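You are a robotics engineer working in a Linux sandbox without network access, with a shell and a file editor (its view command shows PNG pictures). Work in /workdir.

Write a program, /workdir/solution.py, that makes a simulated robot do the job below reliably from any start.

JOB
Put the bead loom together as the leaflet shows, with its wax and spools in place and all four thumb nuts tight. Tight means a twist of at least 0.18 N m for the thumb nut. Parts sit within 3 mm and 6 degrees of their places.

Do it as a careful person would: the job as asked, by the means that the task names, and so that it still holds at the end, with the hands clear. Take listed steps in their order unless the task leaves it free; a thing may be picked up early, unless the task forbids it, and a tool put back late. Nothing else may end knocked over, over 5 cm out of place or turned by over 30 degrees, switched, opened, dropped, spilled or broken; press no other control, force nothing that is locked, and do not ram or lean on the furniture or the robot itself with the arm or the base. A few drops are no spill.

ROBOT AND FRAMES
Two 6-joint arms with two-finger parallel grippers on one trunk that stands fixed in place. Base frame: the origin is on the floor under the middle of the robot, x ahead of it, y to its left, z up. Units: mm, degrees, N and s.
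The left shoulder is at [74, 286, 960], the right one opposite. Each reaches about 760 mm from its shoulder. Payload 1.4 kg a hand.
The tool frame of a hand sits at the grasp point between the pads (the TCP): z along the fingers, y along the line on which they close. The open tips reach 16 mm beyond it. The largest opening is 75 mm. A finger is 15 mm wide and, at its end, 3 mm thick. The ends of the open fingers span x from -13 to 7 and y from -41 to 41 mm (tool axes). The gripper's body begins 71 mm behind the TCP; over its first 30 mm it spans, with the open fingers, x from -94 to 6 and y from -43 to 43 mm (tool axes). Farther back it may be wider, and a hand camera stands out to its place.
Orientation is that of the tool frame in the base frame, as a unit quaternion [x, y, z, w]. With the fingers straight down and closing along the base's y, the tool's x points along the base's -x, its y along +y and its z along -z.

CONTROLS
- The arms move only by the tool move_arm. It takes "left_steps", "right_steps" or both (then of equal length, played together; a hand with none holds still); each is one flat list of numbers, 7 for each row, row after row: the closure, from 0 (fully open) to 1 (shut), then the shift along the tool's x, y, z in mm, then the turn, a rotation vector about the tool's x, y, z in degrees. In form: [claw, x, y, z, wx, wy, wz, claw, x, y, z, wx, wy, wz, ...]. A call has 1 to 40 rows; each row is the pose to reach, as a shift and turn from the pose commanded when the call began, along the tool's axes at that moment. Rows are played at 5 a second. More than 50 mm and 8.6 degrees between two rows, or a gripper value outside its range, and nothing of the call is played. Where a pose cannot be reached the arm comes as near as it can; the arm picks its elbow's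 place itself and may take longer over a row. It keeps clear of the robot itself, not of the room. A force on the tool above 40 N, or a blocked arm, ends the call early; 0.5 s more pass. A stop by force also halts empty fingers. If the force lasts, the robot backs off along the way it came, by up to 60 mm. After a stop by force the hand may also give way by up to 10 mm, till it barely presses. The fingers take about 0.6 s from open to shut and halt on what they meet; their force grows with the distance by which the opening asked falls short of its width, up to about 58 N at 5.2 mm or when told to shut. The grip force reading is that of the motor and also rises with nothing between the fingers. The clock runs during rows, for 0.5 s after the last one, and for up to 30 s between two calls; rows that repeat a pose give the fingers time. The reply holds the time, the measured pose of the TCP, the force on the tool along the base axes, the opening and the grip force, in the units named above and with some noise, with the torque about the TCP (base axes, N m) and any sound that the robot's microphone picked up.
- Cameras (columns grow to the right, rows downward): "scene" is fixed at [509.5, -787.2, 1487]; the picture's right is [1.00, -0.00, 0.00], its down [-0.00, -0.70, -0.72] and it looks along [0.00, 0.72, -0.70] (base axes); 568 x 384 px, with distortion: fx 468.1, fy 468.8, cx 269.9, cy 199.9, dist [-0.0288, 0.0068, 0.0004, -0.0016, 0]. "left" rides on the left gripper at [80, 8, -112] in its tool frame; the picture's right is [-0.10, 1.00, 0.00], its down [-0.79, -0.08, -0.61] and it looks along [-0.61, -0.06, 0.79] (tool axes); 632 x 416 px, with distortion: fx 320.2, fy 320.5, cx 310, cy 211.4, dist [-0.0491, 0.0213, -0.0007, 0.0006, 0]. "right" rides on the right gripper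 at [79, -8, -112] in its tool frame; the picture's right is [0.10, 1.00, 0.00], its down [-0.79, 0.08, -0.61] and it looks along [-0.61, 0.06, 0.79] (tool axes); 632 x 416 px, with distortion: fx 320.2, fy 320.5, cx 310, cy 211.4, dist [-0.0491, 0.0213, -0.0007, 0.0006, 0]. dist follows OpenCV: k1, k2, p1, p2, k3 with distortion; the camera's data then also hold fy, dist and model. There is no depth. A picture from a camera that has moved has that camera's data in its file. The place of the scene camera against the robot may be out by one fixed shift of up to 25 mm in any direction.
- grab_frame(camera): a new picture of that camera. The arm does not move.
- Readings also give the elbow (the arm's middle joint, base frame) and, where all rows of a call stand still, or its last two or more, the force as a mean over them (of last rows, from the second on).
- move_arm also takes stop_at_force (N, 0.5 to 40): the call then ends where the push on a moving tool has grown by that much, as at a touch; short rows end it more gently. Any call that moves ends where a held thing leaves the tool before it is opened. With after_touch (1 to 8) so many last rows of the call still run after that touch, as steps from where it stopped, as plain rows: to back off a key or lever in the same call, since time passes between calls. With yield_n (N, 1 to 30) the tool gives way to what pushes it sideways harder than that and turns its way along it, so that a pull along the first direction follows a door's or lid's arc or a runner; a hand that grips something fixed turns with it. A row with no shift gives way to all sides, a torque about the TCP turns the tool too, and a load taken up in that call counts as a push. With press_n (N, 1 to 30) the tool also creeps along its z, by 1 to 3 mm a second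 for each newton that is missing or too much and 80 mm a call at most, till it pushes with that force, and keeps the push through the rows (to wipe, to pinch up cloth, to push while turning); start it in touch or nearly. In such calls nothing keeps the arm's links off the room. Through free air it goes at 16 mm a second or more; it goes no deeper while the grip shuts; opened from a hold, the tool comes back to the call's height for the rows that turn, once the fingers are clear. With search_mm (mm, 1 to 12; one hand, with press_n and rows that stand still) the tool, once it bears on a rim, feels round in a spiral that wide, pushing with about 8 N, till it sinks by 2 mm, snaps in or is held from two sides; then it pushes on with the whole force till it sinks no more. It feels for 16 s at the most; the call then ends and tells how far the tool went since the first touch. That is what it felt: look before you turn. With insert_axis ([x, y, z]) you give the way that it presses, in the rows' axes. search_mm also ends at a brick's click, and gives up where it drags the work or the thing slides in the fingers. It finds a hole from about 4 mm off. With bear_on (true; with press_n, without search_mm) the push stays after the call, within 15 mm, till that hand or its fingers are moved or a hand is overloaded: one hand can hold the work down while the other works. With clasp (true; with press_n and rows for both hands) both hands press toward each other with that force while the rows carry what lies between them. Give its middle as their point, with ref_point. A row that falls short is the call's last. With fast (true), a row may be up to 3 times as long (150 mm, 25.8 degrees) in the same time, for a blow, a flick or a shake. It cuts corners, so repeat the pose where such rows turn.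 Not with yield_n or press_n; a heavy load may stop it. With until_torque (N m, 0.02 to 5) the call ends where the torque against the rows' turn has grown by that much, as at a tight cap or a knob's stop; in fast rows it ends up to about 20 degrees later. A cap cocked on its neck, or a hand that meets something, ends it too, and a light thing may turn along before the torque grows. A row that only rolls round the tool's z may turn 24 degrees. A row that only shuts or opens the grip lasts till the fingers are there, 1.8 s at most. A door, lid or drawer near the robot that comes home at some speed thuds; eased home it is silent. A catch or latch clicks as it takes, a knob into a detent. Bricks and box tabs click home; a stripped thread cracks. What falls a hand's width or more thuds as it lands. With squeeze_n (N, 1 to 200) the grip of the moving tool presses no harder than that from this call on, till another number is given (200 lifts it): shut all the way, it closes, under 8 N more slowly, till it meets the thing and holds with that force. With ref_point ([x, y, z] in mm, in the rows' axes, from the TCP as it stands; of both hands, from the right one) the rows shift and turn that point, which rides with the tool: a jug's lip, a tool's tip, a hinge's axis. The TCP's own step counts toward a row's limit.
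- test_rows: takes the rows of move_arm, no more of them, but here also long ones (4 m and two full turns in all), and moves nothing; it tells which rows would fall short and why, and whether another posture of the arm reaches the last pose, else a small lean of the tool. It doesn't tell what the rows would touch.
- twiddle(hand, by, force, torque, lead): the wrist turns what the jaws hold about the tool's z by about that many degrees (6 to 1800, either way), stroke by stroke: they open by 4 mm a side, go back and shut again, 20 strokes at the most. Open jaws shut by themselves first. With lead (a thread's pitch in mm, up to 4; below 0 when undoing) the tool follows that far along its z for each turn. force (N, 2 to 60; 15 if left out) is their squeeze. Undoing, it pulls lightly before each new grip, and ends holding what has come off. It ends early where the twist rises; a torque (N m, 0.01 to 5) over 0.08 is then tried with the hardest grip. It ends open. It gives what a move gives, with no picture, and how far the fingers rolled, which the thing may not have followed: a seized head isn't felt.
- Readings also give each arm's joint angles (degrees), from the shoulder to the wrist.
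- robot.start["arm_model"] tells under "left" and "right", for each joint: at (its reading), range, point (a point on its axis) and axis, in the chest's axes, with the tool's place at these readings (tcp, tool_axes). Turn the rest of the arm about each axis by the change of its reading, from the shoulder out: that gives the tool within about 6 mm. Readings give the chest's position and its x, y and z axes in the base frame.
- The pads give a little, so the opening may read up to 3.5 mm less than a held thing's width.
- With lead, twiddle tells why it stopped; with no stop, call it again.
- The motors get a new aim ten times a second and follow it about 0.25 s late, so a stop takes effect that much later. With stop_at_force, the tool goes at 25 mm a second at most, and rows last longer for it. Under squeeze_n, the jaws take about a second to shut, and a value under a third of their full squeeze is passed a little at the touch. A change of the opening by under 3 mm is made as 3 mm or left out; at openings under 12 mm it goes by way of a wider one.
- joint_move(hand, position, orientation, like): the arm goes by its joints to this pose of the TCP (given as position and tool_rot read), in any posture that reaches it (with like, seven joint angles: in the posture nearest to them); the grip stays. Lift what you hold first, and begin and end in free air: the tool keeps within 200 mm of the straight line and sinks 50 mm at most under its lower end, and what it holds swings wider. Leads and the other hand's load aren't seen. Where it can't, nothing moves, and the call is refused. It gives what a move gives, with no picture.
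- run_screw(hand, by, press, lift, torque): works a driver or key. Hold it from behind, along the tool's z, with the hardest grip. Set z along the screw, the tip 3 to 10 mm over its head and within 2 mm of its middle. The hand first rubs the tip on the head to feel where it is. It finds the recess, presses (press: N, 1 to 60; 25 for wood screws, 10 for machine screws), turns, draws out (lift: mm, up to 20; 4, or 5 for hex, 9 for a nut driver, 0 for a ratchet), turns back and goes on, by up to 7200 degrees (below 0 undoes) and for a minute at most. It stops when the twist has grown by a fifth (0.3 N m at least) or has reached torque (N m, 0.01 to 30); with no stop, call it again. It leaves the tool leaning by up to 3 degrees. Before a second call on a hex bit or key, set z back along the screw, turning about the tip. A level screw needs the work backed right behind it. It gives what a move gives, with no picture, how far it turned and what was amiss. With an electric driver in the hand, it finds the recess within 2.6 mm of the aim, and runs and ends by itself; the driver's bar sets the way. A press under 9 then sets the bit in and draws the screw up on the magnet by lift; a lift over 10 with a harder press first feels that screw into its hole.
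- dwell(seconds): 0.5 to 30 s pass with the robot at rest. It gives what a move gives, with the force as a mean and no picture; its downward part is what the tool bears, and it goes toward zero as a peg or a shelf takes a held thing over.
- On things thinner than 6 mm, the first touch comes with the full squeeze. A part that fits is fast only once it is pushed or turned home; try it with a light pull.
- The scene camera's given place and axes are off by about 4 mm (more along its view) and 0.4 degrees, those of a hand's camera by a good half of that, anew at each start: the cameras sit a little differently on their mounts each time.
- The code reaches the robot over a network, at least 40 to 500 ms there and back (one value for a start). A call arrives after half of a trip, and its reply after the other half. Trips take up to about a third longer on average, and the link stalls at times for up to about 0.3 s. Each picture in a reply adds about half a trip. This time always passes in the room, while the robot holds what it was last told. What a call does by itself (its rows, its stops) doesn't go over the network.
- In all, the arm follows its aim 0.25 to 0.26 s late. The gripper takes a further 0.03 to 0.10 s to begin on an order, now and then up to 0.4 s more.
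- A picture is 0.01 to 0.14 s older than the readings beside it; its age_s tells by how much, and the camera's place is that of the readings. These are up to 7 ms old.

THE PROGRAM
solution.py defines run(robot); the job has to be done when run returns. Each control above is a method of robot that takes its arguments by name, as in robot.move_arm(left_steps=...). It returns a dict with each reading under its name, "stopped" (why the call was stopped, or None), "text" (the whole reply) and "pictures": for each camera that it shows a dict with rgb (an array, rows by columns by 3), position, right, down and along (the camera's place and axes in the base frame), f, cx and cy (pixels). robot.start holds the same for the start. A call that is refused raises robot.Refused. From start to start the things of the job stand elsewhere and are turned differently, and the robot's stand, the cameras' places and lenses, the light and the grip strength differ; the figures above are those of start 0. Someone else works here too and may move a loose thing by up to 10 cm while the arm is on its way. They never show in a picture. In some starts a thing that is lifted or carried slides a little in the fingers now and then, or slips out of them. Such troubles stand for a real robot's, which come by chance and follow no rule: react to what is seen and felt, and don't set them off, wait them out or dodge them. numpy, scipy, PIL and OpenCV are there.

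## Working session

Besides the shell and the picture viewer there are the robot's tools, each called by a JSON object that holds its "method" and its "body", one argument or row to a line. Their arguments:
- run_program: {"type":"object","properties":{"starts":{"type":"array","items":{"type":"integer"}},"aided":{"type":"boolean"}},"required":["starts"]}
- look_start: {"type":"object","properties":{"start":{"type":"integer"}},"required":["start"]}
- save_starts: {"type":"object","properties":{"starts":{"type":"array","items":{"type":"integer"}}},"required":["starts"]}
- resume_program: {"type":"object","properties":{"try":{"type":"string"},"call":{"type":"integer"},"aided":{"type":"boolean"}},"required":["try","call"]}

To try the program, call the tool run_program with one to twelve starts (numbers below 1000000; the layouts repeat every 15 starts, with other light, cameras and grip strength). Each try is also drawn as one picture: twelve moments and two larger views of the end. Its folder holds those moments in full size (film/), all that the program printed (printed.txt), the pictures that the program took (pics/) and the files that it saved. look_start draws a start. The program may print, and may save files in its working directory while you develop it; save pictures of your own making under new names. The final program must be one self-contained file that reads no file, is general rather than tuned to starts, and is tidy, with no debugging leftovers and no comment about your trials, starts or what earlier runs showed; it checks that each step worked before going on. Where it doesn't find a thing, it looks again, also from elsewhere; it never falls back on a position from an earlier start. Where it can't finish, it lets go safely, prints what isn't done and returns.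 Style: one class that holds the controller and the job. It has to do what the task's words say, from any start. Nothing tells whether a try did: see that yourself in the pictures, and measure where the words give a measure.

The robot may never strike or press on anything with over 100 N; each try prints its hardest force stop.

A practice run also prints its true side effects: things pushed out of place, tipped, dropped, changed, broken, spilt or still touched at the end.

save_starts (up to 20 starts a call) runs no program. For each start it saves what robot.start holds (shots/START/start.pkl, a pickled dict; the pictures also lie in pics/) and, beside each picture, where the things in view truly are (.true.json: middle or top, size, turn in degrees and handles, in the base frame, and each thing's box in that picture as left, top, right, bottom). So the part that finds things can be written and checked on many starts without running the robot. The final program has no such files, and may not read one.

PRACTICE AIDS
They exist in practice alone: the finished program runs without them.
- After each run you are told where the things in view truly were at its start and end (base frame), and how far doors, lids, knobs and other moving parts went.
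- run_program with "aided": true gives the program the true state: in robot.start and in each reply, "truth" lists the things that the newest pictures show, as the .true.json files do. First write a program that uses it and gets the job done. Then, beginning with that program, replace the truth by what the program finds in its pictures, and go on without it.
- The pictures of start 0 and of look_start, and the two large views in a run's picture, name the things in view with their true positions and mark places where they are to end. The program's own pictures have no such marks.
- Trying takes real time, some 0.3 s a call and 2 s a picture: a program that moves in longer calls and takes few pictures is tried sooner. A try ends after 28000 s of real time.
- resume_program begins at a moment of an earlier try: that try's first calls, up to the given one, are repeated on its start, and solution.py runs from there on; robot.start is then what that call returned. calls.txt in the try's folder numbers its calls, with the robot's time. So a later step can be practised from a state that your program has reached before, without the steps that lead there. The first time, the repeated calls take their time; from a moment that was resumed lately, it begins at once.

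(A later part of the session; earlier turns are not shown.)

```bash
cd /workdir && cat src/40_filter.py
```

```text
# --------------------------------------------------------------------------------------- filter

COUNTS = dict(bed=1, leaflet=1, rest=1, side=2, comb=2, roller=2, spool=2, wax=1, nut=4)
SLOTS = dict(left=slice(0, 36), right=slice(36, 72), scene=slice(72, 78))
# How a part may slide between the pads, in its own axes.
SLIDE = np.array([1.0, 0.15, 1.0, 0.3, 1.5, 0.3])
# How far a hand may stray from where it is believed to be.
STRAY = np.array([4.0, 4.0, 4.0, 1.0, 1.0, 1.0])
GROUND = np.array([[[x, y, TABLE] for y in range(-900, 901, 10)] for x in range(100, 1001, 10)])


def on_table(millimetres, degrees):
    """The spread of a part that stands level."""
    return np.array([millimetres, millimetres, 0.15, 0.05, 0.05, degrees])


def new_world(start):
    """All that is believed: the arms' and cameras' errors, then six numbers for each part's pose."""
    spread = np.r_[ARM_SPREAD, ARM_SPREAD, 15, 15, 15, 0.4, 0.4, 0.4, np.zeros(6 * sum(COUNTS.values()))]
    world = Record(arms={hand: read_arm(start, hand) for hand in HANDS}, parts=[], fitted=[], read={}, opening={}, tints={},
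                   mishaps=[], unmounted=list(HANDS), bare=np.zeros(GROUND.shape[:2], bool),
                   mean=np.r_[ARM_ERRORS, ARM_ERRORS, np.zeros(len(spread) - 2 * len(ARM_ERRORS))], cov=np.diag(spread ** 2))
    note_readings(world, start)
    world.first_read = dict(world.read)
    world.mounts = {hand: inverse(world.read[hand]) @ read_picture(start["pictures"][hand]).given for hand in HANDS}
    world.mounts["scene"] = read_picture(start["pictures"]["scene"]).given
    for kind, count in COUNTS.items():
        for _ in range(count):
            first = SLOTS["scene"].stop + 6 * len(world.parts)
            world.parts.append(Record(kind=kind, model=SHAPES[kind], slot=slice(first, first + 6), parent=None,
                                      base=np.eye(4), known=False, seen=False, fit=None, misses=0, dropped=False, turned=0.0))
    world.bed, world.leaflet, world.rest = world.parts[:3]
    for hand in HANDS:
        trust_home(world, hand)
    return world


def trust_home(world, hand):
    """Takes in that an arm's errors nearly cancel where its hand hangs close in front of its shoulder."""
    arm = world.arms[hand]
    home = pose(pointing(0)[:3, :3], [300.0, arm.base[1], 985.0])
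    absorb(world, lambda state: true_tool(arm, state[..., SLOTS[hand]], home),
           Record(pose=home, curvature=np.diag([1, 1, 1, 0, 0, 0]) / 3.0 ** 2, slope=np.zeros(6)))


def note_readings(world, reply):
    """Takes in the arms' readings; the farther an arm has moved, the less its remainder tells."""
    for hand in HANDS:
        read = pose(Rotation.from_quat(reply[hand + "_tool_rot"]).as_matrix(), reply[hand + "_position"])
        way = untwist(inverse(world.read.get(hand, read)) @ read)
        kept = np.exp(-np.linalg.norm(way[:3]) / 250 - np.linalg.norm(way[3:]) / 50)
        slot = np.arange(len(world.mean))[SLOTS[hand]][REMAINDER]
        world.mean[slot] *= kept
        world.cov[slot] *= kept
        world.cov[:, slot] *= kept
        world.cov[slot, slot] += (1 - kept ** 2) * ARM_SPREAD[REMAINDER] ** 2
        world.read[hand], world.opening[hand] = read, reply[hand + "_grip_width"]


def where(world, thing, state=None):
    """The true pose of a part or of a hand's tool, as believed or for given states."""
    state = world.mean if state is None else state
    if thing is None:
        return np.eye(4)
    if isinstance(thing, str):
        return true_tool(world.arms[thing], state[..., SLOTS[thing]], world.read[thing])
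    return where(world, thing.parent, state) @ thing.base @ twist(state[..., thing.slot])


def camera_pose(world, camera, state=None):
    errors = (world.mean if state is None else state)[..., SLOTS[camera]]
    if camera == "scene":
        return world.mounts[camera] @ twist(errors)
    return where(world, camera, state) @ world.mounts[camera] @ twist(errors[..., MOUNT])


def linearised(function, state):
    """A pose that depends on the state, and how it changes in its own axes (6 x n)."""
    poses = function(state + 0.001 * np.eye(len(state) + 1, len(state), -1))
    return poses[0], untwist(inverse(poses[0]) @ poses[1:]).T / 0.001


def set_part(world, part, parent, base, spread):
    """Believes anew that a part has this pose in its parent's frame."""
    part.parent, part.base, part.known, part.misses = parent, base, True, 0
    world.mean[part.slot] = world.cov[part.slot] = world.cov[:, part.slot] = 0
    loosen(world, part, spread)


def loosen(world, part, spread):
    world.cov[part.slot, part.slot] += np.diag(np.square(spread))


def lose(world, part, last=None):
    """Gives up the belief in where a part is; its last place is kept as a hint."""
    set_part(world, part, None, where(world, part) if last is None else last, np.zeros(6))
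    part.known, part.seen, part.misses = False, False, 1


def hand_over(world, part, parent):
    """From now on the part moves with another parent; what is known of its pose is kept."""
    base, rates = linearised(lambda state: inverse(where(world, parent, state)) @ where(world, part, state), world.mean)
    world.cov[part.slot] = rates @ world.cov
    world.cov[:, part.slot] = world.cov @ rates.T
    part.parent, part.base, world.mean[part.slot] = parent, base, 0


def fit_in(world, part, seat):
    """From now on the part sits on the bed; unless it is a nut that has yet to be turned, it counts as a piece of it."""
    set_part(world, part, world.bed, seat, [0.6, 0.6, 0.4, 0.2, 0.2, 0.2])
    if part.kind != "nut" or part.turned:
        world.parts = [other for other in world.parts if other is not part]
        world.fitted.append(part)
        world.bed.model = joined(world.bed.model, part.model, seat)


def absorb(world, relative, fit, limit=np.inf, bias=np.zeros(6)):
    """Updates the belief by a match that may be off by the bias, unless it surprises by more than the limit; tells whether it did."""
    state = world.mean
    for _ in range(3):
        predicted, rates = linearised(relative, state)
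        miss = untwist(inverse(fit.pose) @ predicted) + rates @ (world.mean - state)
        spread = rates @ world.cov @ rates.T + np.outer(bias, bias)
        softened = np.linalg.inv(np.eye(6) + fit.curvature @ spread)
        pull = softened @ (fit.slope - fit.curvature @ miss)
        state = world.mean + world.cov @ rates.T @ pull
    if pull @ spread @ pull > limit:
        return False
    world.mean = state
    world.cov = world.cov - world.cov @ rates.T @ softened @ fit.curvature @ rates @ world.cov
    world.cov = (world.cov + world.cov.T) / 2
    return True


def fit_fingers(world, view, hand):
    """Finds how the camera sits on its mount from where it sees its own fingers."""
    def relative(state):
        return inverse(world.mounts[hand] @ twist(state[..., SLOTS[hand]][..., MOUNT]))

    placed, rates = linearised(relative, world.mean)
    bare = changed(view, blocked=np.zeros_like(view.blocked))
    fit = match(bare, finger_shape(world.opening[hand]), placed, rates @ world.cov @ rates.T, [])
    return bool(fit and fit.support > 0.45 and absorb(world, relative, fit))


def prepare(world, picture, camera):
    """A picture with its colours sorted, and the hands and their platform masked out."""
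    view = read_picture(picture)
    view.camera = camera
    if camera in HANDS:
        world.read[camera] = view.given @ inverse(world.mounts[camera])
    back = inverse(camera_pose(world, camera))
    hulls = [carry(back @ where(world, hand), hull) for hand in HANDS for hull in hand_hulls(world.opening[hand])]
    view.blocked = cv2.dilate(silhouette(view, hulls + [carry(back, PLATFORM_TOP)]), np.ones((5, 5), np.uint8)) > 0
    if camera not in world.tints:
        world.tints[camera] = table_tint(view, inverse(back))
    sort_colours(view, world.tints[camera])
    return view


def map_table(world, view):
    """Notes where the view shows the bare table."""
    camera, ground = camera_pose(world, view.camera), GROUND.reshape(-1, 3)
    pixels = project(view, carry(inverse(camera), ground))
    seen = np.flatnonzero(in_sight(view, pixels) & (unit(camera[:3, 3] - ground)[:, 2] > 0.45))
    columns, rows = np.round(pixels[seen]).astype(int).T
    world.bare.flat[seen] |= view.colours["table"][rows, columns] > 0.9


def match_part(world, view, part, leeway):
    """Matches a part where it is believed to be, give or take the leeway."""
    def relative(state):
        return inverse(camera_pose(world, view.camera, state)) @ where(world, part, state)

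    def box(model, at):
        pixels = project(view, carry(at, model.corners))
        return pixels.min(axis=0) - 15, pixels.max(axis=0) + 15

    placed, rates = linearised(relative, world.mean)
    back, (low, high), others = inverse(camera_pose(world, view.camera)), box(part.model, placed), []
    for other in world.parts:
        if other.known and other is not part:
            at = back @ where(world, other)
            first, last = box(other.model, at)
            if (first < high).all() and (last > low).all():
                others.append((other.model, at, part.parent not in HANDS and other.parent not in HANDS))
    search = "edges" if part.parent is not None or (part is world.bed and world.fitted) else "colours"
    return relative, match(view, part.model, placed, rates @ world.cov @ rates.T + np.diag(np.square(leeway)), others, search)


def align_colours(world, view):
    """Where the camera's place among the parts is much in doubt, lays them all at once on the picture's colours."""
    def relative(state):
        return inverse(camera_pose(world, view.camera, state)) @ where(world, parts[0], state)

    parts = [part for part in world.parts if part.known and part.parent not in HANDS]
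    if len(parts) < 2:
        return
    placed, rates = linearised(relative, world.mean)
    spread = rates @ world.cov @ rates.T
    if np.trace(spread[:3, :3]) < 12.0 ** 2:
        return
    layout = [(part.model, inverse(where(world, parts[0])) @ where(world, part)) for part in parts]
    placed = placed @ twist(coarse_search(placed, spread, lambda poses, _: sum(
        colour_fit(view, model, poses @ at).score for model, at in layout)))
    agreeing = [carry(at, model.inside) for model, at in layout if colour_fit(view, model, placed @ at).score > 0.4]
    if len(agreeing) > 1:
        points = np.vstack(agreeing)
        change = pixel_change(view, placed, points[in_sight(view, project(view, carry(placed, points)))]).reshape(-1, 6)
        absorb(world, relative, Record(pose=placed, curvature=change.T @ change / len(change) / 2.0 ** 2, slope=np.zeros(6)))


def align_edges(world, view, parts):
    """Where the edges of the parts in a hand's view fit badly, tries whether all fit after one shift of the hand."""
    def relative(state):
        return inverse(camera_pose(world, view.camera, state)) @ where(world, fixed[0], state) @ anchor

    back, fixed = inverse(camera_pose(world, view.camera)), [part for part in parts if part.parent not in HANDS]
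    solids = [(part.model, back @ where(world, part)) for part in parts]
    edges = [(visible_edges(view, model, at, solids, 7.0), at) for part, (model, at) in zip(parts, solids) if part.parent not in HANDS]
    if sum(len(found[0]) for found, _ in edges) < 60:
        return
    placed = back @ where(world, view.camera)
    points = np.vstack([carry(inverse(placed) @ at, found[0]) for found, at in edges])
    normals = np.vstack([found[2] for found, _ in edges])
    before = edge_fit(view, placed, points, normals, 2)
    if before > 0.52:
        return
    anchor = inverse(where(world, fixed[0])) @ where(world, view.camera)
    rates = linearised(relative, world.mean)[1]
    change = edge_search(view, placed, points, normals, rates @ world.cov @ rates.T + np.diag(np.square(STRAY)))
    placed = placed @ twist(change)
    TRACE("align", before, edge_fit(view, placed, points, normals, 2), change, len(points))
    if edge_fit(view, placed, points, normals, 2) > max(before + 0.08, 0.42):
        slopes = np.einsum("na,nai->ni", normals, pixel_change(view, placed, points))
        fit = Record(pose=placed, curvature=slopes.T @ slopes / len(slopes), slope=np.zeros(6))
        if not absorb(world, relative, fit, limit=9):
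            slot = np.arange(len(world.mean))[SLOTS[view.camera]][REMAINDER]
            world.cov[slot, slot] += np.square(STRAY)
            absorb(world, relative, fit)


def follow_load(world, view, part):
    """Measures how a part sits in the hand: as before, unless it fits clearly better after a slide."""
    trials = [(doubt, *match_part(world, view, part, doubt * SLIDE)) for doubt in (0.3, 2.0, 5.0)]
    trials = [trial for trial in trials if trial[2]]
    if trials:
        usual = trials[0][2].count
        doubt, relative, part.fit = max(trials, key=lambda t: t[2].support * min(t[2].count / usual, 1) ** 0.5 - 0.012 * t[0])
        part.seen = part.fit.support > 0.33 and colour_fit(view, part.model, part.fit.pose).bare < 0.3
        if part.seen:
            loosen(world, part, doubt * SLIDE)
            absorb(world, relative, part.fit, bias=np.r_[unit(inverse(part.fit.pose)[:3, 3]), 0, 0, 0] * (4 if part.model.round else 1))
        TRACE("load", [(t[0], round(t[2].support, 2), t[2].count) for t in trials], doubt)


def follow_parts(world, view):
    """Matches all known parts that the view should show, the largest first."""
    def area(part):
        hulls = [carry(inverse(camera_pose(world, view.camera)) @ where(world, part), hull) for hull in part.model.hulls]
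        return np.count_nonzero(silhouette(view, hulls) & ~view.blocked) if part.known else 0

    align_colours(world, view)
    by_size = sorted(((area(part), part) for part in world.parts), key=lambda item: -item[0])
    if view.camera in HANDS:
        align_edges(world, view, [part for size, part in by_size if size >= 60 and part is not world.leaflet])
    for size, part in by_size:
        part.seen, part.fit = False, None
        if part.parent == view.camera:
            follow_load(world, view, part)
        if size < 60 or part.parent in HANDS or part is world.leaflet:
            part.seen |= part.known and part is world.leaflet
            continue
        leeway = on_table(0.8, 0.5)
        relative, part.fit = match_part(world, view, part, leeway)
        if not part.fit:
            continue
        colours = colour_fit(view, part.model, part.fit.pose)
        if part.fit.support > 0.3 and colours.bare < 0.3:
            if not absorb(world, relative, part.fit, limit=16):
                loosen(world, part, 2 * leeway)
                absorb(world, relative, part.fit)
            part.seen, part.misses = True, 0
        elif colours.seen > 0.5 and (colours.bare > 0.3 or part.fit.support < 0.2):
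            part.misses += 1


def looks_of(world, kind):
    """The models to look for: a part that was dropped may lie any way up."""
    dropped = any(part.kind == kind and part.dropped and not part.seen for part in world.parts)
    return [world.bed.model] if kind == "bed" else [SHAPES[kind], *(FALLEN[kind] if dropped else [])]


def candidates(world, view, model, taken):
    """Where the view shows such a part on the table, outside the taken pixels."""
    kind, found = model.kind, []
    for place in likely_places(view, camera_pose(world, view.camera), model, taken):
        if kind in ("bed", "rest") and abs(wrap(heading(place) - heading(where(world, getattr(world, kind))))) > 90:
            place = place @ turn(Z, 180.0)
        placed, rates = linearised(lambda state: inverse(camera_pose(world, view.camera, state)) @ place, world.mean)
        spread = rates @ world.cov @ rates.T + np.diag(on_table(3 + model.body[0] / 12, 5.0) ** 2)
        back = inverse(camera_pose(world, view.camera))
        others = [(part.model, back @ where(world, part), False) for part in world.parts if part.seen]
        fit = match(view, model, placed, spread, others, "colours")
        if fit:
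            colours = colour_fit(view, model, fit.pose)
            whole = colours.seen > (0.55 if kind in ("bed", "leaflet") else 0.85)
            TRACE(view, kind, place, fit, colours)
            apart = kind == "leaflet" or (colours.other > 0.7 and colours.table > 0.35 and colours.bare < 0.15)
            if whole and apart and fit.support > 0.5 and colours.own > 0.5:
                found.append(Record(model=model, place=place, fit=fit, quality=fit.support + colours.score))
    return found


def discover(world, view, kinds):
    """Looks for parts that aren't known yet, or aren't where they were believed to be."""
    def taken():
        back = inverse(camera_pose(world, view.camera))
        hulls = [carry(back @ where(world, part), hull) for part in world.parts if part.seen for hull in part.model.hulls]
        return cv2.dilate(silhouette(view, hulls), np.ones((3, 3), np.uint8)) > 0

    def owner(find):
        free = [p for p in world.parts if p.kind == find.model.kind and not p.seen and p.parent not in HANDS]
        away = {id(p): np.linalg.norm(where(world, p)[:2, 3] - find.place[:2, 3]) for p in free if p.known}
        close = [p for p in free if p.known and away[id(p)] < 20 + p.model.body[1]]
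        missed = [p for p in free if p.known and p.misses and away[id(p)] < 150]
        return min(close or missed or [p for p in free if not p.known], key=lambda p: away.get(id(p), -p.dropped), default=None)

    for group in (["bed"], ["leaflet"], ["rest"], ["side"], ["comb", "roller"], ["spool", "wax", "nut"]):
        if not any(p.kind in group and p.kind in kinds and not p.seen for p in world.parts):
            continue
        models = [model for kind in group if kind in kinds or kind != "roller" for model in looks_of(world, kind)]
        finds = [find for model in models for find in candidates(world, view, model, taken())]
        for find in sorted(finds, key=lambda find: -find.quality):
            covered = silhouette(view, [carry(find.fit.pose, hull) for hull in find.model.hulls]) > 0
            part = owner(find)
            if part is None or taken()[covered].mean() > 0.4:
                continue
            part.model = find.model
            set_part(world, part, None, find.place, on_table(40.0, 0.1 if part.model.round else 15.0))
            absorb(world, lambda state: inverse(camera_pose(world, view.camera, state)) @ where(world, part, state), find.fit)
            part.seen, part.fit = True, find.fit


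def recheck(world, view, part):
    """Looks whether a lost part sits on one of its seats or, if it is a roller, still on the rest."""
    places, last = [(world.bed, seat) for seat in free_seats(world, part.kind)], where(world, part)
    if part.kind == "roller":
        places += [(world.rest, slot) for slot in vacant(world, "roller", world.rest, REST_SLOTS)]
    part.model = SHAPES[part.kind]
    for parent, place in places:
        set_part(world, part, parent, place, [3.0 if parent is world.rest else 1.0, 1.0, 0.7, 0.3, 0.5, 0.5])
        relative, fit = match_part(world, view, part, np.zeros(6))
        colours = fit and colour_fit(view, part.model, fit.pose)
        if fit and fit.count > 40 and fit.support > (0.42 if parent is world.rest else 0.5) and colours.own > 0.5 and colours.seen > 0.6:
            absorb(world, relative, fit)
            return fit_in(world, part, place) if parent is world.bed else None
    lose(world, part, last)


def TRACE(*a):
    pass
```

```bash
cd /workdir && cat src/50_planning.py
```

```text
# ------------------------------------------------------------------------------------- planning

CELL, MAP_CORNER, MAP_SHAPE = 2.0, np.array([-200.0, -1000.0]), (650, 1000)
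MARGINS = (2.0, 4.0, 7.0, 14.0, 30.0)
RELAY_COST, STROKE_STEP, NUT_OPENING, EASY_ELBOW = 9.0, 4.0, 38.0, 52.0


def cells(points):
    index = np.round((points[..., :2] - MAP_CORNER) / CELL).astype(int)
    return np.clip(index[..., 0], 0, MAP_SHAPE[0] - 1), np.clip(index[..., 1], 0, MAP_SHAPE[1] - 1)


def open_floor(world):
    """Points on the floor between which no wall can stand: round the table, the platform and the hands' first places."""
    table = GROUND[cv2.erode(world.bare.astype(np.uint8), np.ones((3, 3), np.uint8), borderValue=0) > 0]
    points = np.vstack([table, PLATFORM_TOP, *(carry(read, hand_points(SHUT)) for read in world.first_read.values())])
    corners = points[cv2.convexHull(points[:, :2].astype(np.float32), returnPoints=False)]
    return (corners * [1, 1, 0] + ring(np.zeros(3), Z, 30, 8)[0]).reshape(-1, 3)


def height_maps(world, without=(), extra=()):
    """How high a point has to stay over each spot to keep each margin from walls, robot and the parts that stand still."""
    hulls = [open_floor(world), PLATFORM_TOP, *extra]
    for part in world.parts:
        if not part.known or part.parent in HANDS or any(part is other for other in without):
            continue
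        at = where(world, part)
        if part.kind == "leaflet":
            slope = np.tan(np.radians(LEAFLET_SLOPE))
            hulls += [carry(at, box_corners([-215, y, 0], [215, 200, min((y + 8) * slope, 270)])) for y in range(-4, 150, 4)]
        else:
            hulls += [carry(at, hull) for hull in part.model.hulls]
    heights = np.full(MAP_SHAPE, 3000, np.float32)
    for hull in sorted(hulls, key=lambda hull: hull[:, 2].max()):
        outline = np.round((hull[:, 1::-1] - MAP_CORNER[::-1]) / CELL * 8).astype(np.int32)
        cv2.fillConvexPoly(heights, cv2.convexHull(outline), float(hull[:, 2].max()), shift=3)
    discs = [cv2.getStructuringElement(cv2.MORPH_ELLIPSE, (2 * int(margin / CELL) + 1,) * 2) for margin in MARGINS]
    return np.array([np.maximum(cv2.dilate(heights, disc) + 0.7 * margin, TABLE + 1) for disc, margin in zip(discs, MARGINS)])


def hand_points(opening):
    """Points all over the fingers, the gripper's body, the wrist and the camera, in the tool frame."""
    points = [skin([-94, -44, -101], [6, 44, -71], 9), skin([72, -20, -130], [94, 20, -106], 12),
              skin([-10, -6, -135], [72, 6, -120], 12)]
    points += [ring(np.array([-44.0, 0, z]), Z, 33 if z > -230 else 62, 16)[0] for z in range(-110, -270, -14)]
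    for z in np.r_[16:-5:-4, -10:-72:-7]:
        back, thickness = (np.interp(-z, -FINGER[:, 0], FINGER[:, i]) for i in (1, 2))
        outline = skin([back, 0, -1], [FINGER_FRONT, thickness, 1], 7)
        outline = np.unique(outline * [1, 1, 0], axis=0) + [0, opening / 2, z]
        points += [outline, outline * [1, -1, 1]]
    return np.vstack(points)


HAND_OUTLINE = hand_points(45.0)[::3]


def part_points(model):
    return skin(model.corners.min(axis=0), model.corners.max(axis=0), 7)


def room(maps, poses, points):
    """For each pose, how many of the margins all the points keep."""
    kept = []
    for some in np.array_split(poses, 1 + len(poses) // 300):
        placed = carry(some, points)
        rows, columns = cells(placed)
        kept.append(sum((placed[..., 2] > layer[rows, columns]).all(axis=-1).astype(int) for layer in maps))
    return np.concatenate(kept)


def reading_for(world, hand, goals, rounds=4):
    """What the arm has to read for its tool to be truly at the goals."""
    reads = goals
    for _ in range(rounds):
        reads = reads @ inverse(true_tool(world.arms[hand], world.mean[SLOTS[hand]], reads)) @ goals
    return reads


def body_gap(arm, reads):
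    """How much farther than the robot demands the hand stays from the platform, and its camera from the arm's column."""
    points, camera = carry(reads, HAND_OUTLINE), carry(reads, [87.0, 0.0, -118.0])
    column = np.array([[*arm.base[:2], PLATFORM[1, 2]], [*arm.base[:2], 1000.0]])
    return np.minimum(np.linalg.norm(points - np.clip(points, *PLATFORM), axis=-1).min(axis=-1) - 19,
                      np.linalg.norm(camera - np.clip(camera, *column), axis=-1) - 88)


def slack_at(world, hand, goals):
    """How far an arm keeps from its limits (degrees or mm) at true poses, both as it stands and as it reads."""
    arm, reads = world.arms[hand], reading_for(world, hand, goals, 2)
    return np.minimum(joints_for(arm, np.array([goals, reads]))[1].min(axis=0), body_gap(arm, reads))


def effort(world, hand, maps, tools, points, lift):
    """How hard it is to come down by lift to each tool pose.

    It is infinite if out of reach or in the way of things, and higher where something has gone wrong before.
    """
    flat = tools.reshape(-1, 4, 4)
    joints, slack = joints_for(world.arms[hand], flat)
    costs, near = np.full(len(flat), np.inf), np.flatnonzero(slack > 2)
    if len(near):
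        slack[near] = slack_at(world, hand, np.array([flat[near], shift(lift * Z) @ flat[near]])).min(axis=0)
        near = np.flatnonzero(slack > 2)
    if len(near):
        stretch = np.maximum(EASY_ELBOW - joints[near, 2], 0) / 14
        costs[near] = np.array([np.inf, 4, 1.2, 0.3, 0, 0])[room(maps, flat[near], points)] + 8 / slack[near] + stretch
    for mishap in [tool for owner, tool in world.mishaps if owner == hand]:
        alike = np.einsum("nij,ij->n", flat[:, :3, :3], mishap[:3, :3]) > 2.85
        costs += 1.5 * (alike & (np.linalg.norm((flat - mishap)[:, :2, 3], axis=1) < 25))
    return costs.reshape(tools.shape[:-2])


def hold_on(model):
    """Where a part is gripped: its width, its top, how deep the fingers go, and places along it with their costs."""
    if model.fall:
        length, width, bottom, top = SHAPES[model.kind].body
        body, height = carry(model.lie, box_corners([-length, -width, bottom], [length, width, top])), model.body[3]
        return np.ptp(body[:, 1]), height, height - max(body[:, 2].mean() - 6, 2.5), {0: 0} if length == width else {47: 0, -47: 0}
    return {"wax": (32.0, 20.0, 11.0, {0: 0}), "spool": (27.0, 39.3, 20.0, {0: 0}), "nut": (27.0, NUT_HEIGHT, 11.0, {0: 0}),
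            "side": (18.3, SIDE_HEIGHT, 24.0, {0: 1, 22: 0, -22: 0.2, 45: 2, -45: 2}),
            "comb": (22.0, COMB_HEIGHT, 9.3, {0: 0, 14: 0.2, -14: 0.2, 28: 1, -28: 1, 44: 3, -44: 3}),
            "roller": (26.0, 13.0, 22.0, {0: 0, 10: 0.1, -10: 0.1, 20: 0.5, -20: 0.5})}[model.kind]


def grips_for(model):
    """The ways to hold a part: tool poses in its frame, the points between the pads, costs, and its width there."""
    width, top, depth, offsets = hold_on(model)
    leans, poses, pads, costs = (-34, -28, -20, -10, 0, 8, 14, 20, 26, 32, 38, 44, 50, 55), [], [], []
    for flip, lean, offset in product((0, 180), leans[:-1], offsets) if model.fall else product([0], leans[2:], offsets):
        hole_in_sight = any(-62 < x - offset < np.interp(lean, (0, 14, 26), (42, 70, 150)) for x in (-STUD_X, STUD_X))
        pads.append([offset, 0, top - depth / 2])
        poses.append(standing(offset, 0, flip, top - depth) @ fingertips(lean, min(depth / 2, 8)))
        costs.append((lean / 35) ** 2 + offsets[offset] + 4 * (model is SHAPES["side"] and not hole_in_sight))
        if SHAPES[model.kind].round:
            costs[-1] += min(((min(model.fall, 90) - righting(model, poses[-1])) / 10) ** 2, 10)
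    return Record(poses=np.array(poses), pads=np.array(pads), costs=np.array(costs), width=width)


def righting(model, tool):
    """By how many degrees the tool can turn a fallen round part back up, before its camera or its back meets the table."""
    return min((50 if tool[1, 1] > 0 else 34) - np.degrees(np.arctan2(tool[0, 2], -tool[2, 2])), model.fall) if model.fall else 0.0


def fingertips(lean, bite):
    """The leaning tool with its lowest point at height zero, and its pads over the origin that far from their tips."""
    tool = pointing(0, lean)
    sunk = carry(tool, [[FINGER_FRONT - 0.5, 0, 16], [-7, 0, 16]])[:, 2].min()
    return shift([-carry(tool, [-3, 0, 16 - bite])[0], 0, -sunk]) @ tool


def same_as(model):
    """The turns that leave a part looking the same."""
    if model.round:
        return turn(Z, np.arange(0, 360, 12.0))
    flips = turn(Z, [0.0] if model.fall and model.kind != "spool" else [0.0, 180.0])
    return (flips[:, None] @ turn(X, np.arange(-40, 41, 10.0))).reshape(-1, 4, 4) if model.kind == "roller" else flips


def approaches(model, width):
    """The ways to meet a part, as (turn, opening, cost): squarely, or askew so that the closing fingers set it straight."""
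    ways = [(np.eye(4), width + 18 + tilt(model.resting) / 3, 0.0)]
    for sign in (-1, 1):
        if model is SHAPES["side"]:
            ways += [(turn(X, sign * angle), width + 18 + angle / 2, (angle / 11) ** 2) for angle in (8, 16, 23, 30)]
        if model is SHAPES["comb"]:
            ways += [(turn(Z, sign * angle), min(width + 18 + 0.8 * angle, FULL_OPENING), angle / 8) for angle in (15, 30, 42, 52)]
    return ways


def taking(world, hand, model, at, maps, maps_without):
    """For each grip on a part at this pose: the least cost to take it so, the tool's pose in its frame, the opening."""
    grips, alike = grips_for(model), same_as(model)[:, None]
    costs, tools, openings = [], [], []
    for askew, opening, cost in approaches(model, grips.width):
        swung = alike @ shift(grips.pads) @ askew @ shift(-grips.pads)
        efforts = effort(world, hand, maps, at @ swung @ grips.poses, hand_points(opening), 25) + cost
        if cost:
            free = room(maps_without, (shift(6 * Z) @ at @ swung).reshape(-1, 4, 4), part_points(model)).reshape(efforts.shape)
            efforts += np.array([8, 3, 1, 0, 0, 0])[free]
        costs += list(efforts)
        tools += list(swung @ grips.poses)
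        openings += [opening] * len(alike)
    best, each = np.argmin(costs, axis=0), np.arange(len(grips.poses))
    return Record(costs=np.array(costs)[best, each] + grips.costs, tools=np.array(tools)[best, each], openings=np.array(openings)[best])


def putting(world, hand, model, at, maps, lift):
    """For each grip: the least cost to set a part down at this pose, and the tool's pose in that frame."""
    grips = grips_for(model)
    tools = same_as(model)[:, None] @ grips.poses
    efforts = effort(world, hand, maps, at @ tools, hand_points(grips.width + 7), lift)
    return Record(costs=efforts.min(axis=0), tools=tools[efforts.argmin(axis=0), np.arange(len(grips.poses))])


def strokes_for(world, maps, seat):
    """The hand and the longest clockwise run of tool poses, relative to a nut on this seat, with which to turn it."""
    angles, best = -np.arange(0, 720, STROKE_STEP), Record(worth=0, hand=None, tools=[])
    for hand in HANDS:
        for lean in (0, 10, 20, 28, 36, 44):
            tools = turn(Z, angles) @ shift((NUT_HEIGHT - 7.5) * Z) @ fingertips(lean, 8.5)
            fine = effort(world, hand, maps, seat @ tools, hand_points(NUT_OPENING), 8) < 6.1
            fine &= joints_for(world.arms[hand], seat @ tools)[0][:, 2] > EASY_ELBOW
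            for first in np.flatnonzero(fine[1:] & ~fine[:-1]) + 1:
                run = tools[first:first + np.argmin(np.append(fine[first:], False))]
                if len(run) * (1 - lean / 100) > best.worth:
                    best = Record(worth=len(run) * (1 - lean / 100), hand=hand, tools=run)
    return best


def seats(kind):
    """Where parts of this kind belong, in the bed's frame."""
    both, sides_top = (-1, 1), BED_TOP + SIDE_HEIGHT
    return {"wax": [standing(0, 0, 0, BED_TOP)], "spool": [standing(i * PEG_X, 0, 0, BED_TOP) for i in both],
            "side": [standing(0, j * STUD_Y, 0, BED_TOP) for j in both],
            "roller": [standing(i * NOTCH_X, 0, 90, BED_TOP + NOTCH_FLOOR + AXLE_RADIUS) for i in both],
            "comb": [standing(i * STUD_X, 0, 90, sides_top) for i in both],
            "nut": [standing(i * STUD_X, j * STUD_Y, 0, sides_top + COMB_HEIGHT + NUT_TRAVEL) for i in both for j in both]}[kind]


REST_SLOTS = [shift([0, side * REST_AXLE_X, REST_AXLE_HEIGHT]) for side in (-1, 1)]
# How far above its seat a part first meets what guides it there.
ENTRY = dict(wax=RING_TOP - BED_TOP, spool=PEG_TOP - BED_TOP, side=STUD_TOP - BED_TOP,
             roller=SIDE_HEIGHT - NOTCH_FLOOR + 8, comb=STUD_TOP - BED_TOP - SIDE_HEIGHT,
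             nut=STUD_TOP - BED_TOP - SIDE_HEIGHT - COMB_HEIGHT - NUT_TRAVEL)


def vacant(world, kind, parent, places):
    taken = [part.base[:2, 3] for part in world.fitted + world.parts if part.kind == kind and part.parent is parent]
    return [place for place in places if all(np.linalg.norm(place[:2, 3] - other) > 10 for other in taken)]


def free_seats(world, kind):
    return vacant(world, kind, world.bed, seats(kind))


def free_spots(world, model, maps, count):
    """Some level poses on the table where it has been seen bare, and where nothing stands near such a part."""
    draws = np.random.default_rng(0)
    x, y, yaw = draws.uniform([230, -480, 0], [560, 480, 180], (1500, 3)).T
    spots = shift(np.c_[x, y, np.full(len(x), TABLE)]) @ turn(Z, yaw)
    index = np.round((carry(spots, model.around[0])[..., :2] - GROUND[0, 0, :2]) / 10).astype(int)
    inner = cv2.erode(world.bare.astype(np.uint8), np.ones((5, 5), np.uint8), borderValue=0) > 0
    spots = spots[inner[np.maximum(index[..., 0], 0), index[..., 1]].all(axis=1)]
    points = carry(shift(3 * Z) @ grounded(model.resting, part_points(model)), part_points(model))
    return spots[np.argsort(-room(maps, spots, points), kind="stable")[:count]] if len(spots) else spots


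def cheapest_move(part, takes, puts, parent, place):
    """The best hand and grip, given the costs of both hands at both ends."""
    costs = np.array([takes[hand].costs + puts[hand].costs for hand in HANDS])
    side, grip = np.unravel_index(np.argmin(costs), costs.shape)
    take, put, grips = takes[HANDS[side]], puts[HANDS[side]], grips_for(part.model)
    return Record(cost=costs[side, grip], urgency=put.costs[grip], hand=HANDS[side], part=part, parent=parent, place=place,
                  take=take.tools[grip], opening=take.openings[grip], grip=grips.poses[grip], put=put.tools[grip],
                  width=grips.width, takes=takes, puts=puts)


def relays(world, move, maps):
    """The moves that set a part on a free spot, from where another grip or the other hand can take it on."""
    model = move.part.model
    for spot in free_spots(world, model, maps, 40) @ model.resting:
        downs = {hand: putting(world, hand, model, spot, maps, 25) for hand in HANDS}
        relay = cheapest_move(move.part, move.takes, downs, None, spot)
        relay.cost += 4 + min((downs[hand].costs + grips_for(model).costs + move.puts[hand].costs).min() for hand in HANDS)
        yield relay


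def hooks(half, top):
    """Poses of the shut fingers just outside a part's face that lies this far along x, and what each costs."""
    points, tools, costs = hand_points(SHUT), [], []
    for yaw, skew, lean, roll in product((0, 90, 180, 270), (-20, 0, 20), (0, 20, 32, 44, 52, 58), (-90, 0, 90)):
        tool = pointing(yaw + skew, lean, roll)
        tips = carry(tool, points[points[:, 2] > -20])
        rise = 4.5 - tips[:, 2].min()
        low = tips[tips[:, 2] + rise < top + 3]
        tools.append(shift([half + 6 - low[:, 0].min(), -low[:, 1].mean(), rise]) @ tool)
        costs.append((lean / 50) ** 2 + abs(skew) / 15)
    return np.array(tools), np.array(costs)


def drags(world, move, maps, at, depth=2):
    """The moves that shift a flat part along the table with the fingertips, so that it can be taken afterwards."""
    model, (length, width, _, top) = move.part.model, move.part.model.body
    for face, half in ((0, length), (90, width), (180, length), (270, width)):
        tools, strain = hooks(half, top)
        tools = turn(Z, face) @ tools
        for distance in (60, 115):
            way = at @ shift(np.linspace(0, -distance, 6)[:, None] * turn(Z, face)[:3, 0])
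            crowding = np.array([np.inf, 6, 3, 1.5, 0.5, 0])[room(maps, shift(3 * Z) @ way, part_points(model))].max()
            costs = np.array([effort(world, hand, maps, way[:, None] @ tools, hand_points(SHUT), 20).max(axis=0) for hand in HANDS])
            side, best = np.unravel_index(np.argmin(costs + strain), costs.shape)
            cost = 1 + costs[side, best] + strain[best] + crowding
            if np.isfinite(cost):
                takes = {hand: taking(world, hand, model, way[-1], maps, maps) for hand in HANDS}
                onward = [cheapest_move(move.part, takes, move.puts, None, None)]
                if onward[0].cost > RELAY_COST and depth > 1:
                    onward += drags(world, move, maps, way[-1], depth - 1)
                yield Record(cost=cost + min(option.cost for option in onward), hand=HANDS[side], part=move.part,
                             parent=None, place=way[-1], take=tools[best], opening=SHUT, grip=None)


def plan_move(world, kind):
    """The next move for a loose part of this kind: to a seat, or to a better spot if no grip serves at both ends."""
    maps, free, moves = height_maps(world), free_seats(world, kind), []
    puts = [{hand: putting(world, hand, SHAPES[kind], where(world, world.bed) @ seat, maps, ENTRY[kind] + 8) for hand in HANDS} for seat in free]
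    for part in world.parts:
        if part.kind == kind and part.known and part.parent is not world.bed:
            without = height_maps(world, [part])
            takes = {hand: taking(world, hand, part.model, where(world, part), maps, without) for hand in HANDS}
            moves.append([cheapest_move(part, takes, put, world.bed, seat) for put, seat in zip(puts, free)])
    shares = [[row[seat] for row, seat in zip(moves, order)] for order in permutations(range(len(free)), len(moves))]
    share = min(shares, key=lambda share: sum(min(move.cost, 3 * RELAY_COST) for move in share))
    for move in sorted(share, key=lambda move: move.cost - 2 * min(move.urgency, RELAY_COST)):
        if move.cost > RELAY_COST:
            without = height_maps(world, [move.part])
            options = [move, *relays(world, move, without)]
            if kind == "comb":
                options += drags(world, move, without, where(world, move.part))
            move = min(options, key=lambda option: option.cost)
        if np.isfinite(move.cost):
            break
    return move


def plan_clearing(world):
    """A move that gets a nut or comb bar away from where the finished loom would wall it in, if there is any such."""
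    bed, now = where(world, world.bed), height_maps(world)
    loom = [carry(bed @ seat, hull) for kind in ENTRY for seat in seats(kind) for hull in SHAPES[kind].hulls]
    loose = [part for part in world.parts if part.kind in ENTRY and part.known]
    later = height_maps(world, loose, loom)
    for part in loose:
        at = where(world, part)
        if part.kind in ("comb", "nut") and not part.model.fall and np.linalg.norm((at - bed)[:2, 3]) < 300:
            takes, walled = ({hand: taking(world, hand, part.model, at, maps, later) for hand in HANDS} for maps in (now, later))
            if min(walled[hand].costs.min() for hand in HANDS) > 5 + min(takes[hand].costs.min() for hand in HANDS):
                puts = {hand: putting(world, hand, part.model, bed @ seats(part.kind)[0], now, 25) for hand in HANDS}
                moves = relays(world, Record(part=part, takes=takes, puts=puts), height_maps(world, [part], loom))
                return min((move for move in moves if np.isfinite(move.cost)), key=lambda move: move.cost, default=None)
    return None


def plan_pick(world, part):
    """The move that picks up a fallen part."""
    maps = height_maps(world)
    takes = {hand: taking(world, hand, part.model, where(world, part), maps, maps) for hand in HANDS}
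    return cheapest_move(part, takes, takes, None, None)


def plan_set_down(world, hand, part):
    """The move that sets a held part on a free spot; a round one that had fallen is turned up as far as the hand can."""
    model, maps, tool = part.model, height_maps(world), inverse(where(world, part)) @ where(world, hand)
    width, resting, yaws = grips_for(model).width, model.resting, [0.0, 180.0]
    if SHAPES[part.kind].round:
        resting, yaws = turn(Y, -righting(model, tool)), np.arange(0, 360, 20.0)
    resting = grounded(resting, np.vstack([model.corners, carry(tool, hand_points(width + 9)) - 1.5 * resting[2, :3]]))
    places = (free_spots(world, model, maps, 40)[:, None] @ turn(Z, yaws) @ resting).reshape(-1, 4, 4)
    costs = effort(world, hand, maps, places @ tool, hand_points(width + 9), 25)
    costs += np.linalg.norm((places - where(world, part))[:, :2, 3], axis=1) / 1000
    moves = [Record(cost=cost, hand=hand, part=part, parent=None, place=place, put=tool, width=width) for cost, place in zip(costs, places)]
    return min(moves, key=lambda move: move.cost, default=Record(cost=np.inf))


def plan_pass(world, giver, part):
    """The move with which the other hand takes a fallen part that the giver holds upright in the air, at the move's place."""
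    taker, model, maps, draws = other_hand(giver), SHAPES[part.kind], height_maps(world), np.random.default_rng(0)
    held, grips = inverse(where(world, part)) @ where(world, giver), grips_for(model)
    tools = (part.model.lie @ same_as(model)[:, None] @ grips.poses).reshape(-1, 4, 4)
    gaps = KDTree(carry(held, hand_points(world.opening[giver]))).query(carry(tools, HAND_OUTLINE))[0].min(axis=1)
    strain = np.resize(grips.costs, len(tools)) + np.maximum(50 - gaps, 0) / 4
    chosen = np.argsort(strain)[:12]
    x, y, z, yaw, pitch = draws.uniform([300, -150, 840, 0, -30], [520, 150, 1100, 360, 30], (6000, 5)).T
    places = shift(np.c_[x, y, z]) @ turn(Z, yaw) @ turn(Y, pitch) @ inverse(part.model.lie)
    slack = np.minimum(joints_for(world.arms[giver], places @ held)[1], joints_for(world.arms[taker], places[:, None] @ tools[chosen])[1].max(axis=1))
    places = places[np.argsort(np.abs(pitch) / 4 - slack)[:100]]
    loaded = np.vstack([hand_points(FULL_OPENING), carry(inverse(held), part_points(part.model))])
    costs = effort(world, taker, maps, places[:, None] @ tools[chosen], HAND_OUTLINE, 70) + strain[chosen]
    costs += effort(world, giver, maps, places @ held, loaded, 0)[:, None]
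    place, tool = np.unravel_index(np.argmin(costs), costs.shape)
    return Record(cost=costs[place, tool], hand=taker, part=part, place=places[place], take=tools[chosen[tool]],
                  grip=grips.poses[chosen[tool] % len(grips.poses)], opening=grips.width + 24)


def alike_tools(model, in_hand):
    """The tool's poses in a place's frame that set a held part there."""
    alike = same_as(model)
    if model.round:
        alike = turn(Z, np.arange(0, 360, 2.0))
    elif model.kind == "roller":
        alike = (turn(Z, [0.0, 180.0])[:, None] @ turn(X, np.arange(-90, 90, 2.0))).reshape(-1, 4, 4)
    return alike @ inverse(in_hand)


def departure(model, at, place):
    """How far a part is from a place: sideways, upwards and in degrees."""
    placed, axis = inverse(place) @ at, 2 if model.round else 0
    angle = np.degrees(np.arccos(min(abs(placed[axis, axis]), 1.0)))
    return np.linalg.norm((at - place)[:2, 3]), (at - place)[2, 3], angle if model.kind == "roller" else max(angle, tilt(placed))


def joint_path(arm, corners, step, turn_step):
    """Tool poses along straight lines in joint space, no farther apart than the steps."""
    path = []
    for first, last in zip(corners, corners[1:]):
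        fine = forward(arm, np.linspace(first, last, 9))[0]
        ways = untwist(inverse(fine[:-1]) @ fine[1:])
        count = 8 * max(np.linalg.norm(ways[:, :3], axis=1).max() / step, np.linalg.norm(ways[:, 3:], axis=1).max() / turn_step)
        path.append(forward(arm, np.linspace(first, last, 2 + int(count))[1:])[0])
    return np.concatenate(path)


def route(world, hand, maps, points, start, goal):
    """The corners (joint angles) of a short and clear way between two poses as the arm reads them, or None."""
    arm, errors, draws = world.arms[hand], world.mean[SLOTS[hand]], np.random.default_rng(0)
    first, last = joints_for(arm, np.array([start, goal]))[0]
    ups = [np.array([0, -raised, 0, 0, 0, 0]) for raised in (0.0, 8.0, 18.0, 32.0)]
    ways = [[first, first + up, last + down, last] for up in ups for down in ups]
    for _ in range(40):
        tuck = draws.normal([0, -20, 15, 0, 0, 0], [4, 12, 20, 15, 10, 10])
        ways.append([first, first + ups[1], first + tuck, last + tuck, last + ups[1], last])
    best, lowest = None, np.inf
    for number, corners in enumerate(ways):
        corners = [corner for corner, before in zip(corners, [None] + corners) if before is None or np.abs(corner - before).max() > 1e-6]
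        if len(corners) < 2:
            return [first, last]
        if number >= len(ups) ** 2 and lowest < 60:
            break
        inner = np.array(corners[1:-1]).reshape(-1, 6)
        inner = np.vstack([inner, true_joints(arm, errors, inner)]) if len(inner) else inner
        if ((inner < arm.limits[:, 0] + 1) | (inner > arm.limits[:, 1] - 1)).any():
            continue
        path = joint_path(arm, corners, 12.0, 4.0)
        if len(path) * 0.15 < lowest:
            tools = true_tool(arm, errors, path)
            rising = np.cumprod(np.diff(path[:, 2, 3], prepend=start[2, 3]) > 5) * (np.arange(len(path)) < 3)
            kept = np.maximum(room(maps, tools, points), rising)
            cost = len(path) * 0.15 + np.array([np.inf, 40, 12, 4, 1, 0])[kept].sum()
            cost += 4 * np.maximum(10 - body_gap(arm, path), 0).sum()
            if cost < lowest:
                best, lowest = corners, cost
    return best
```

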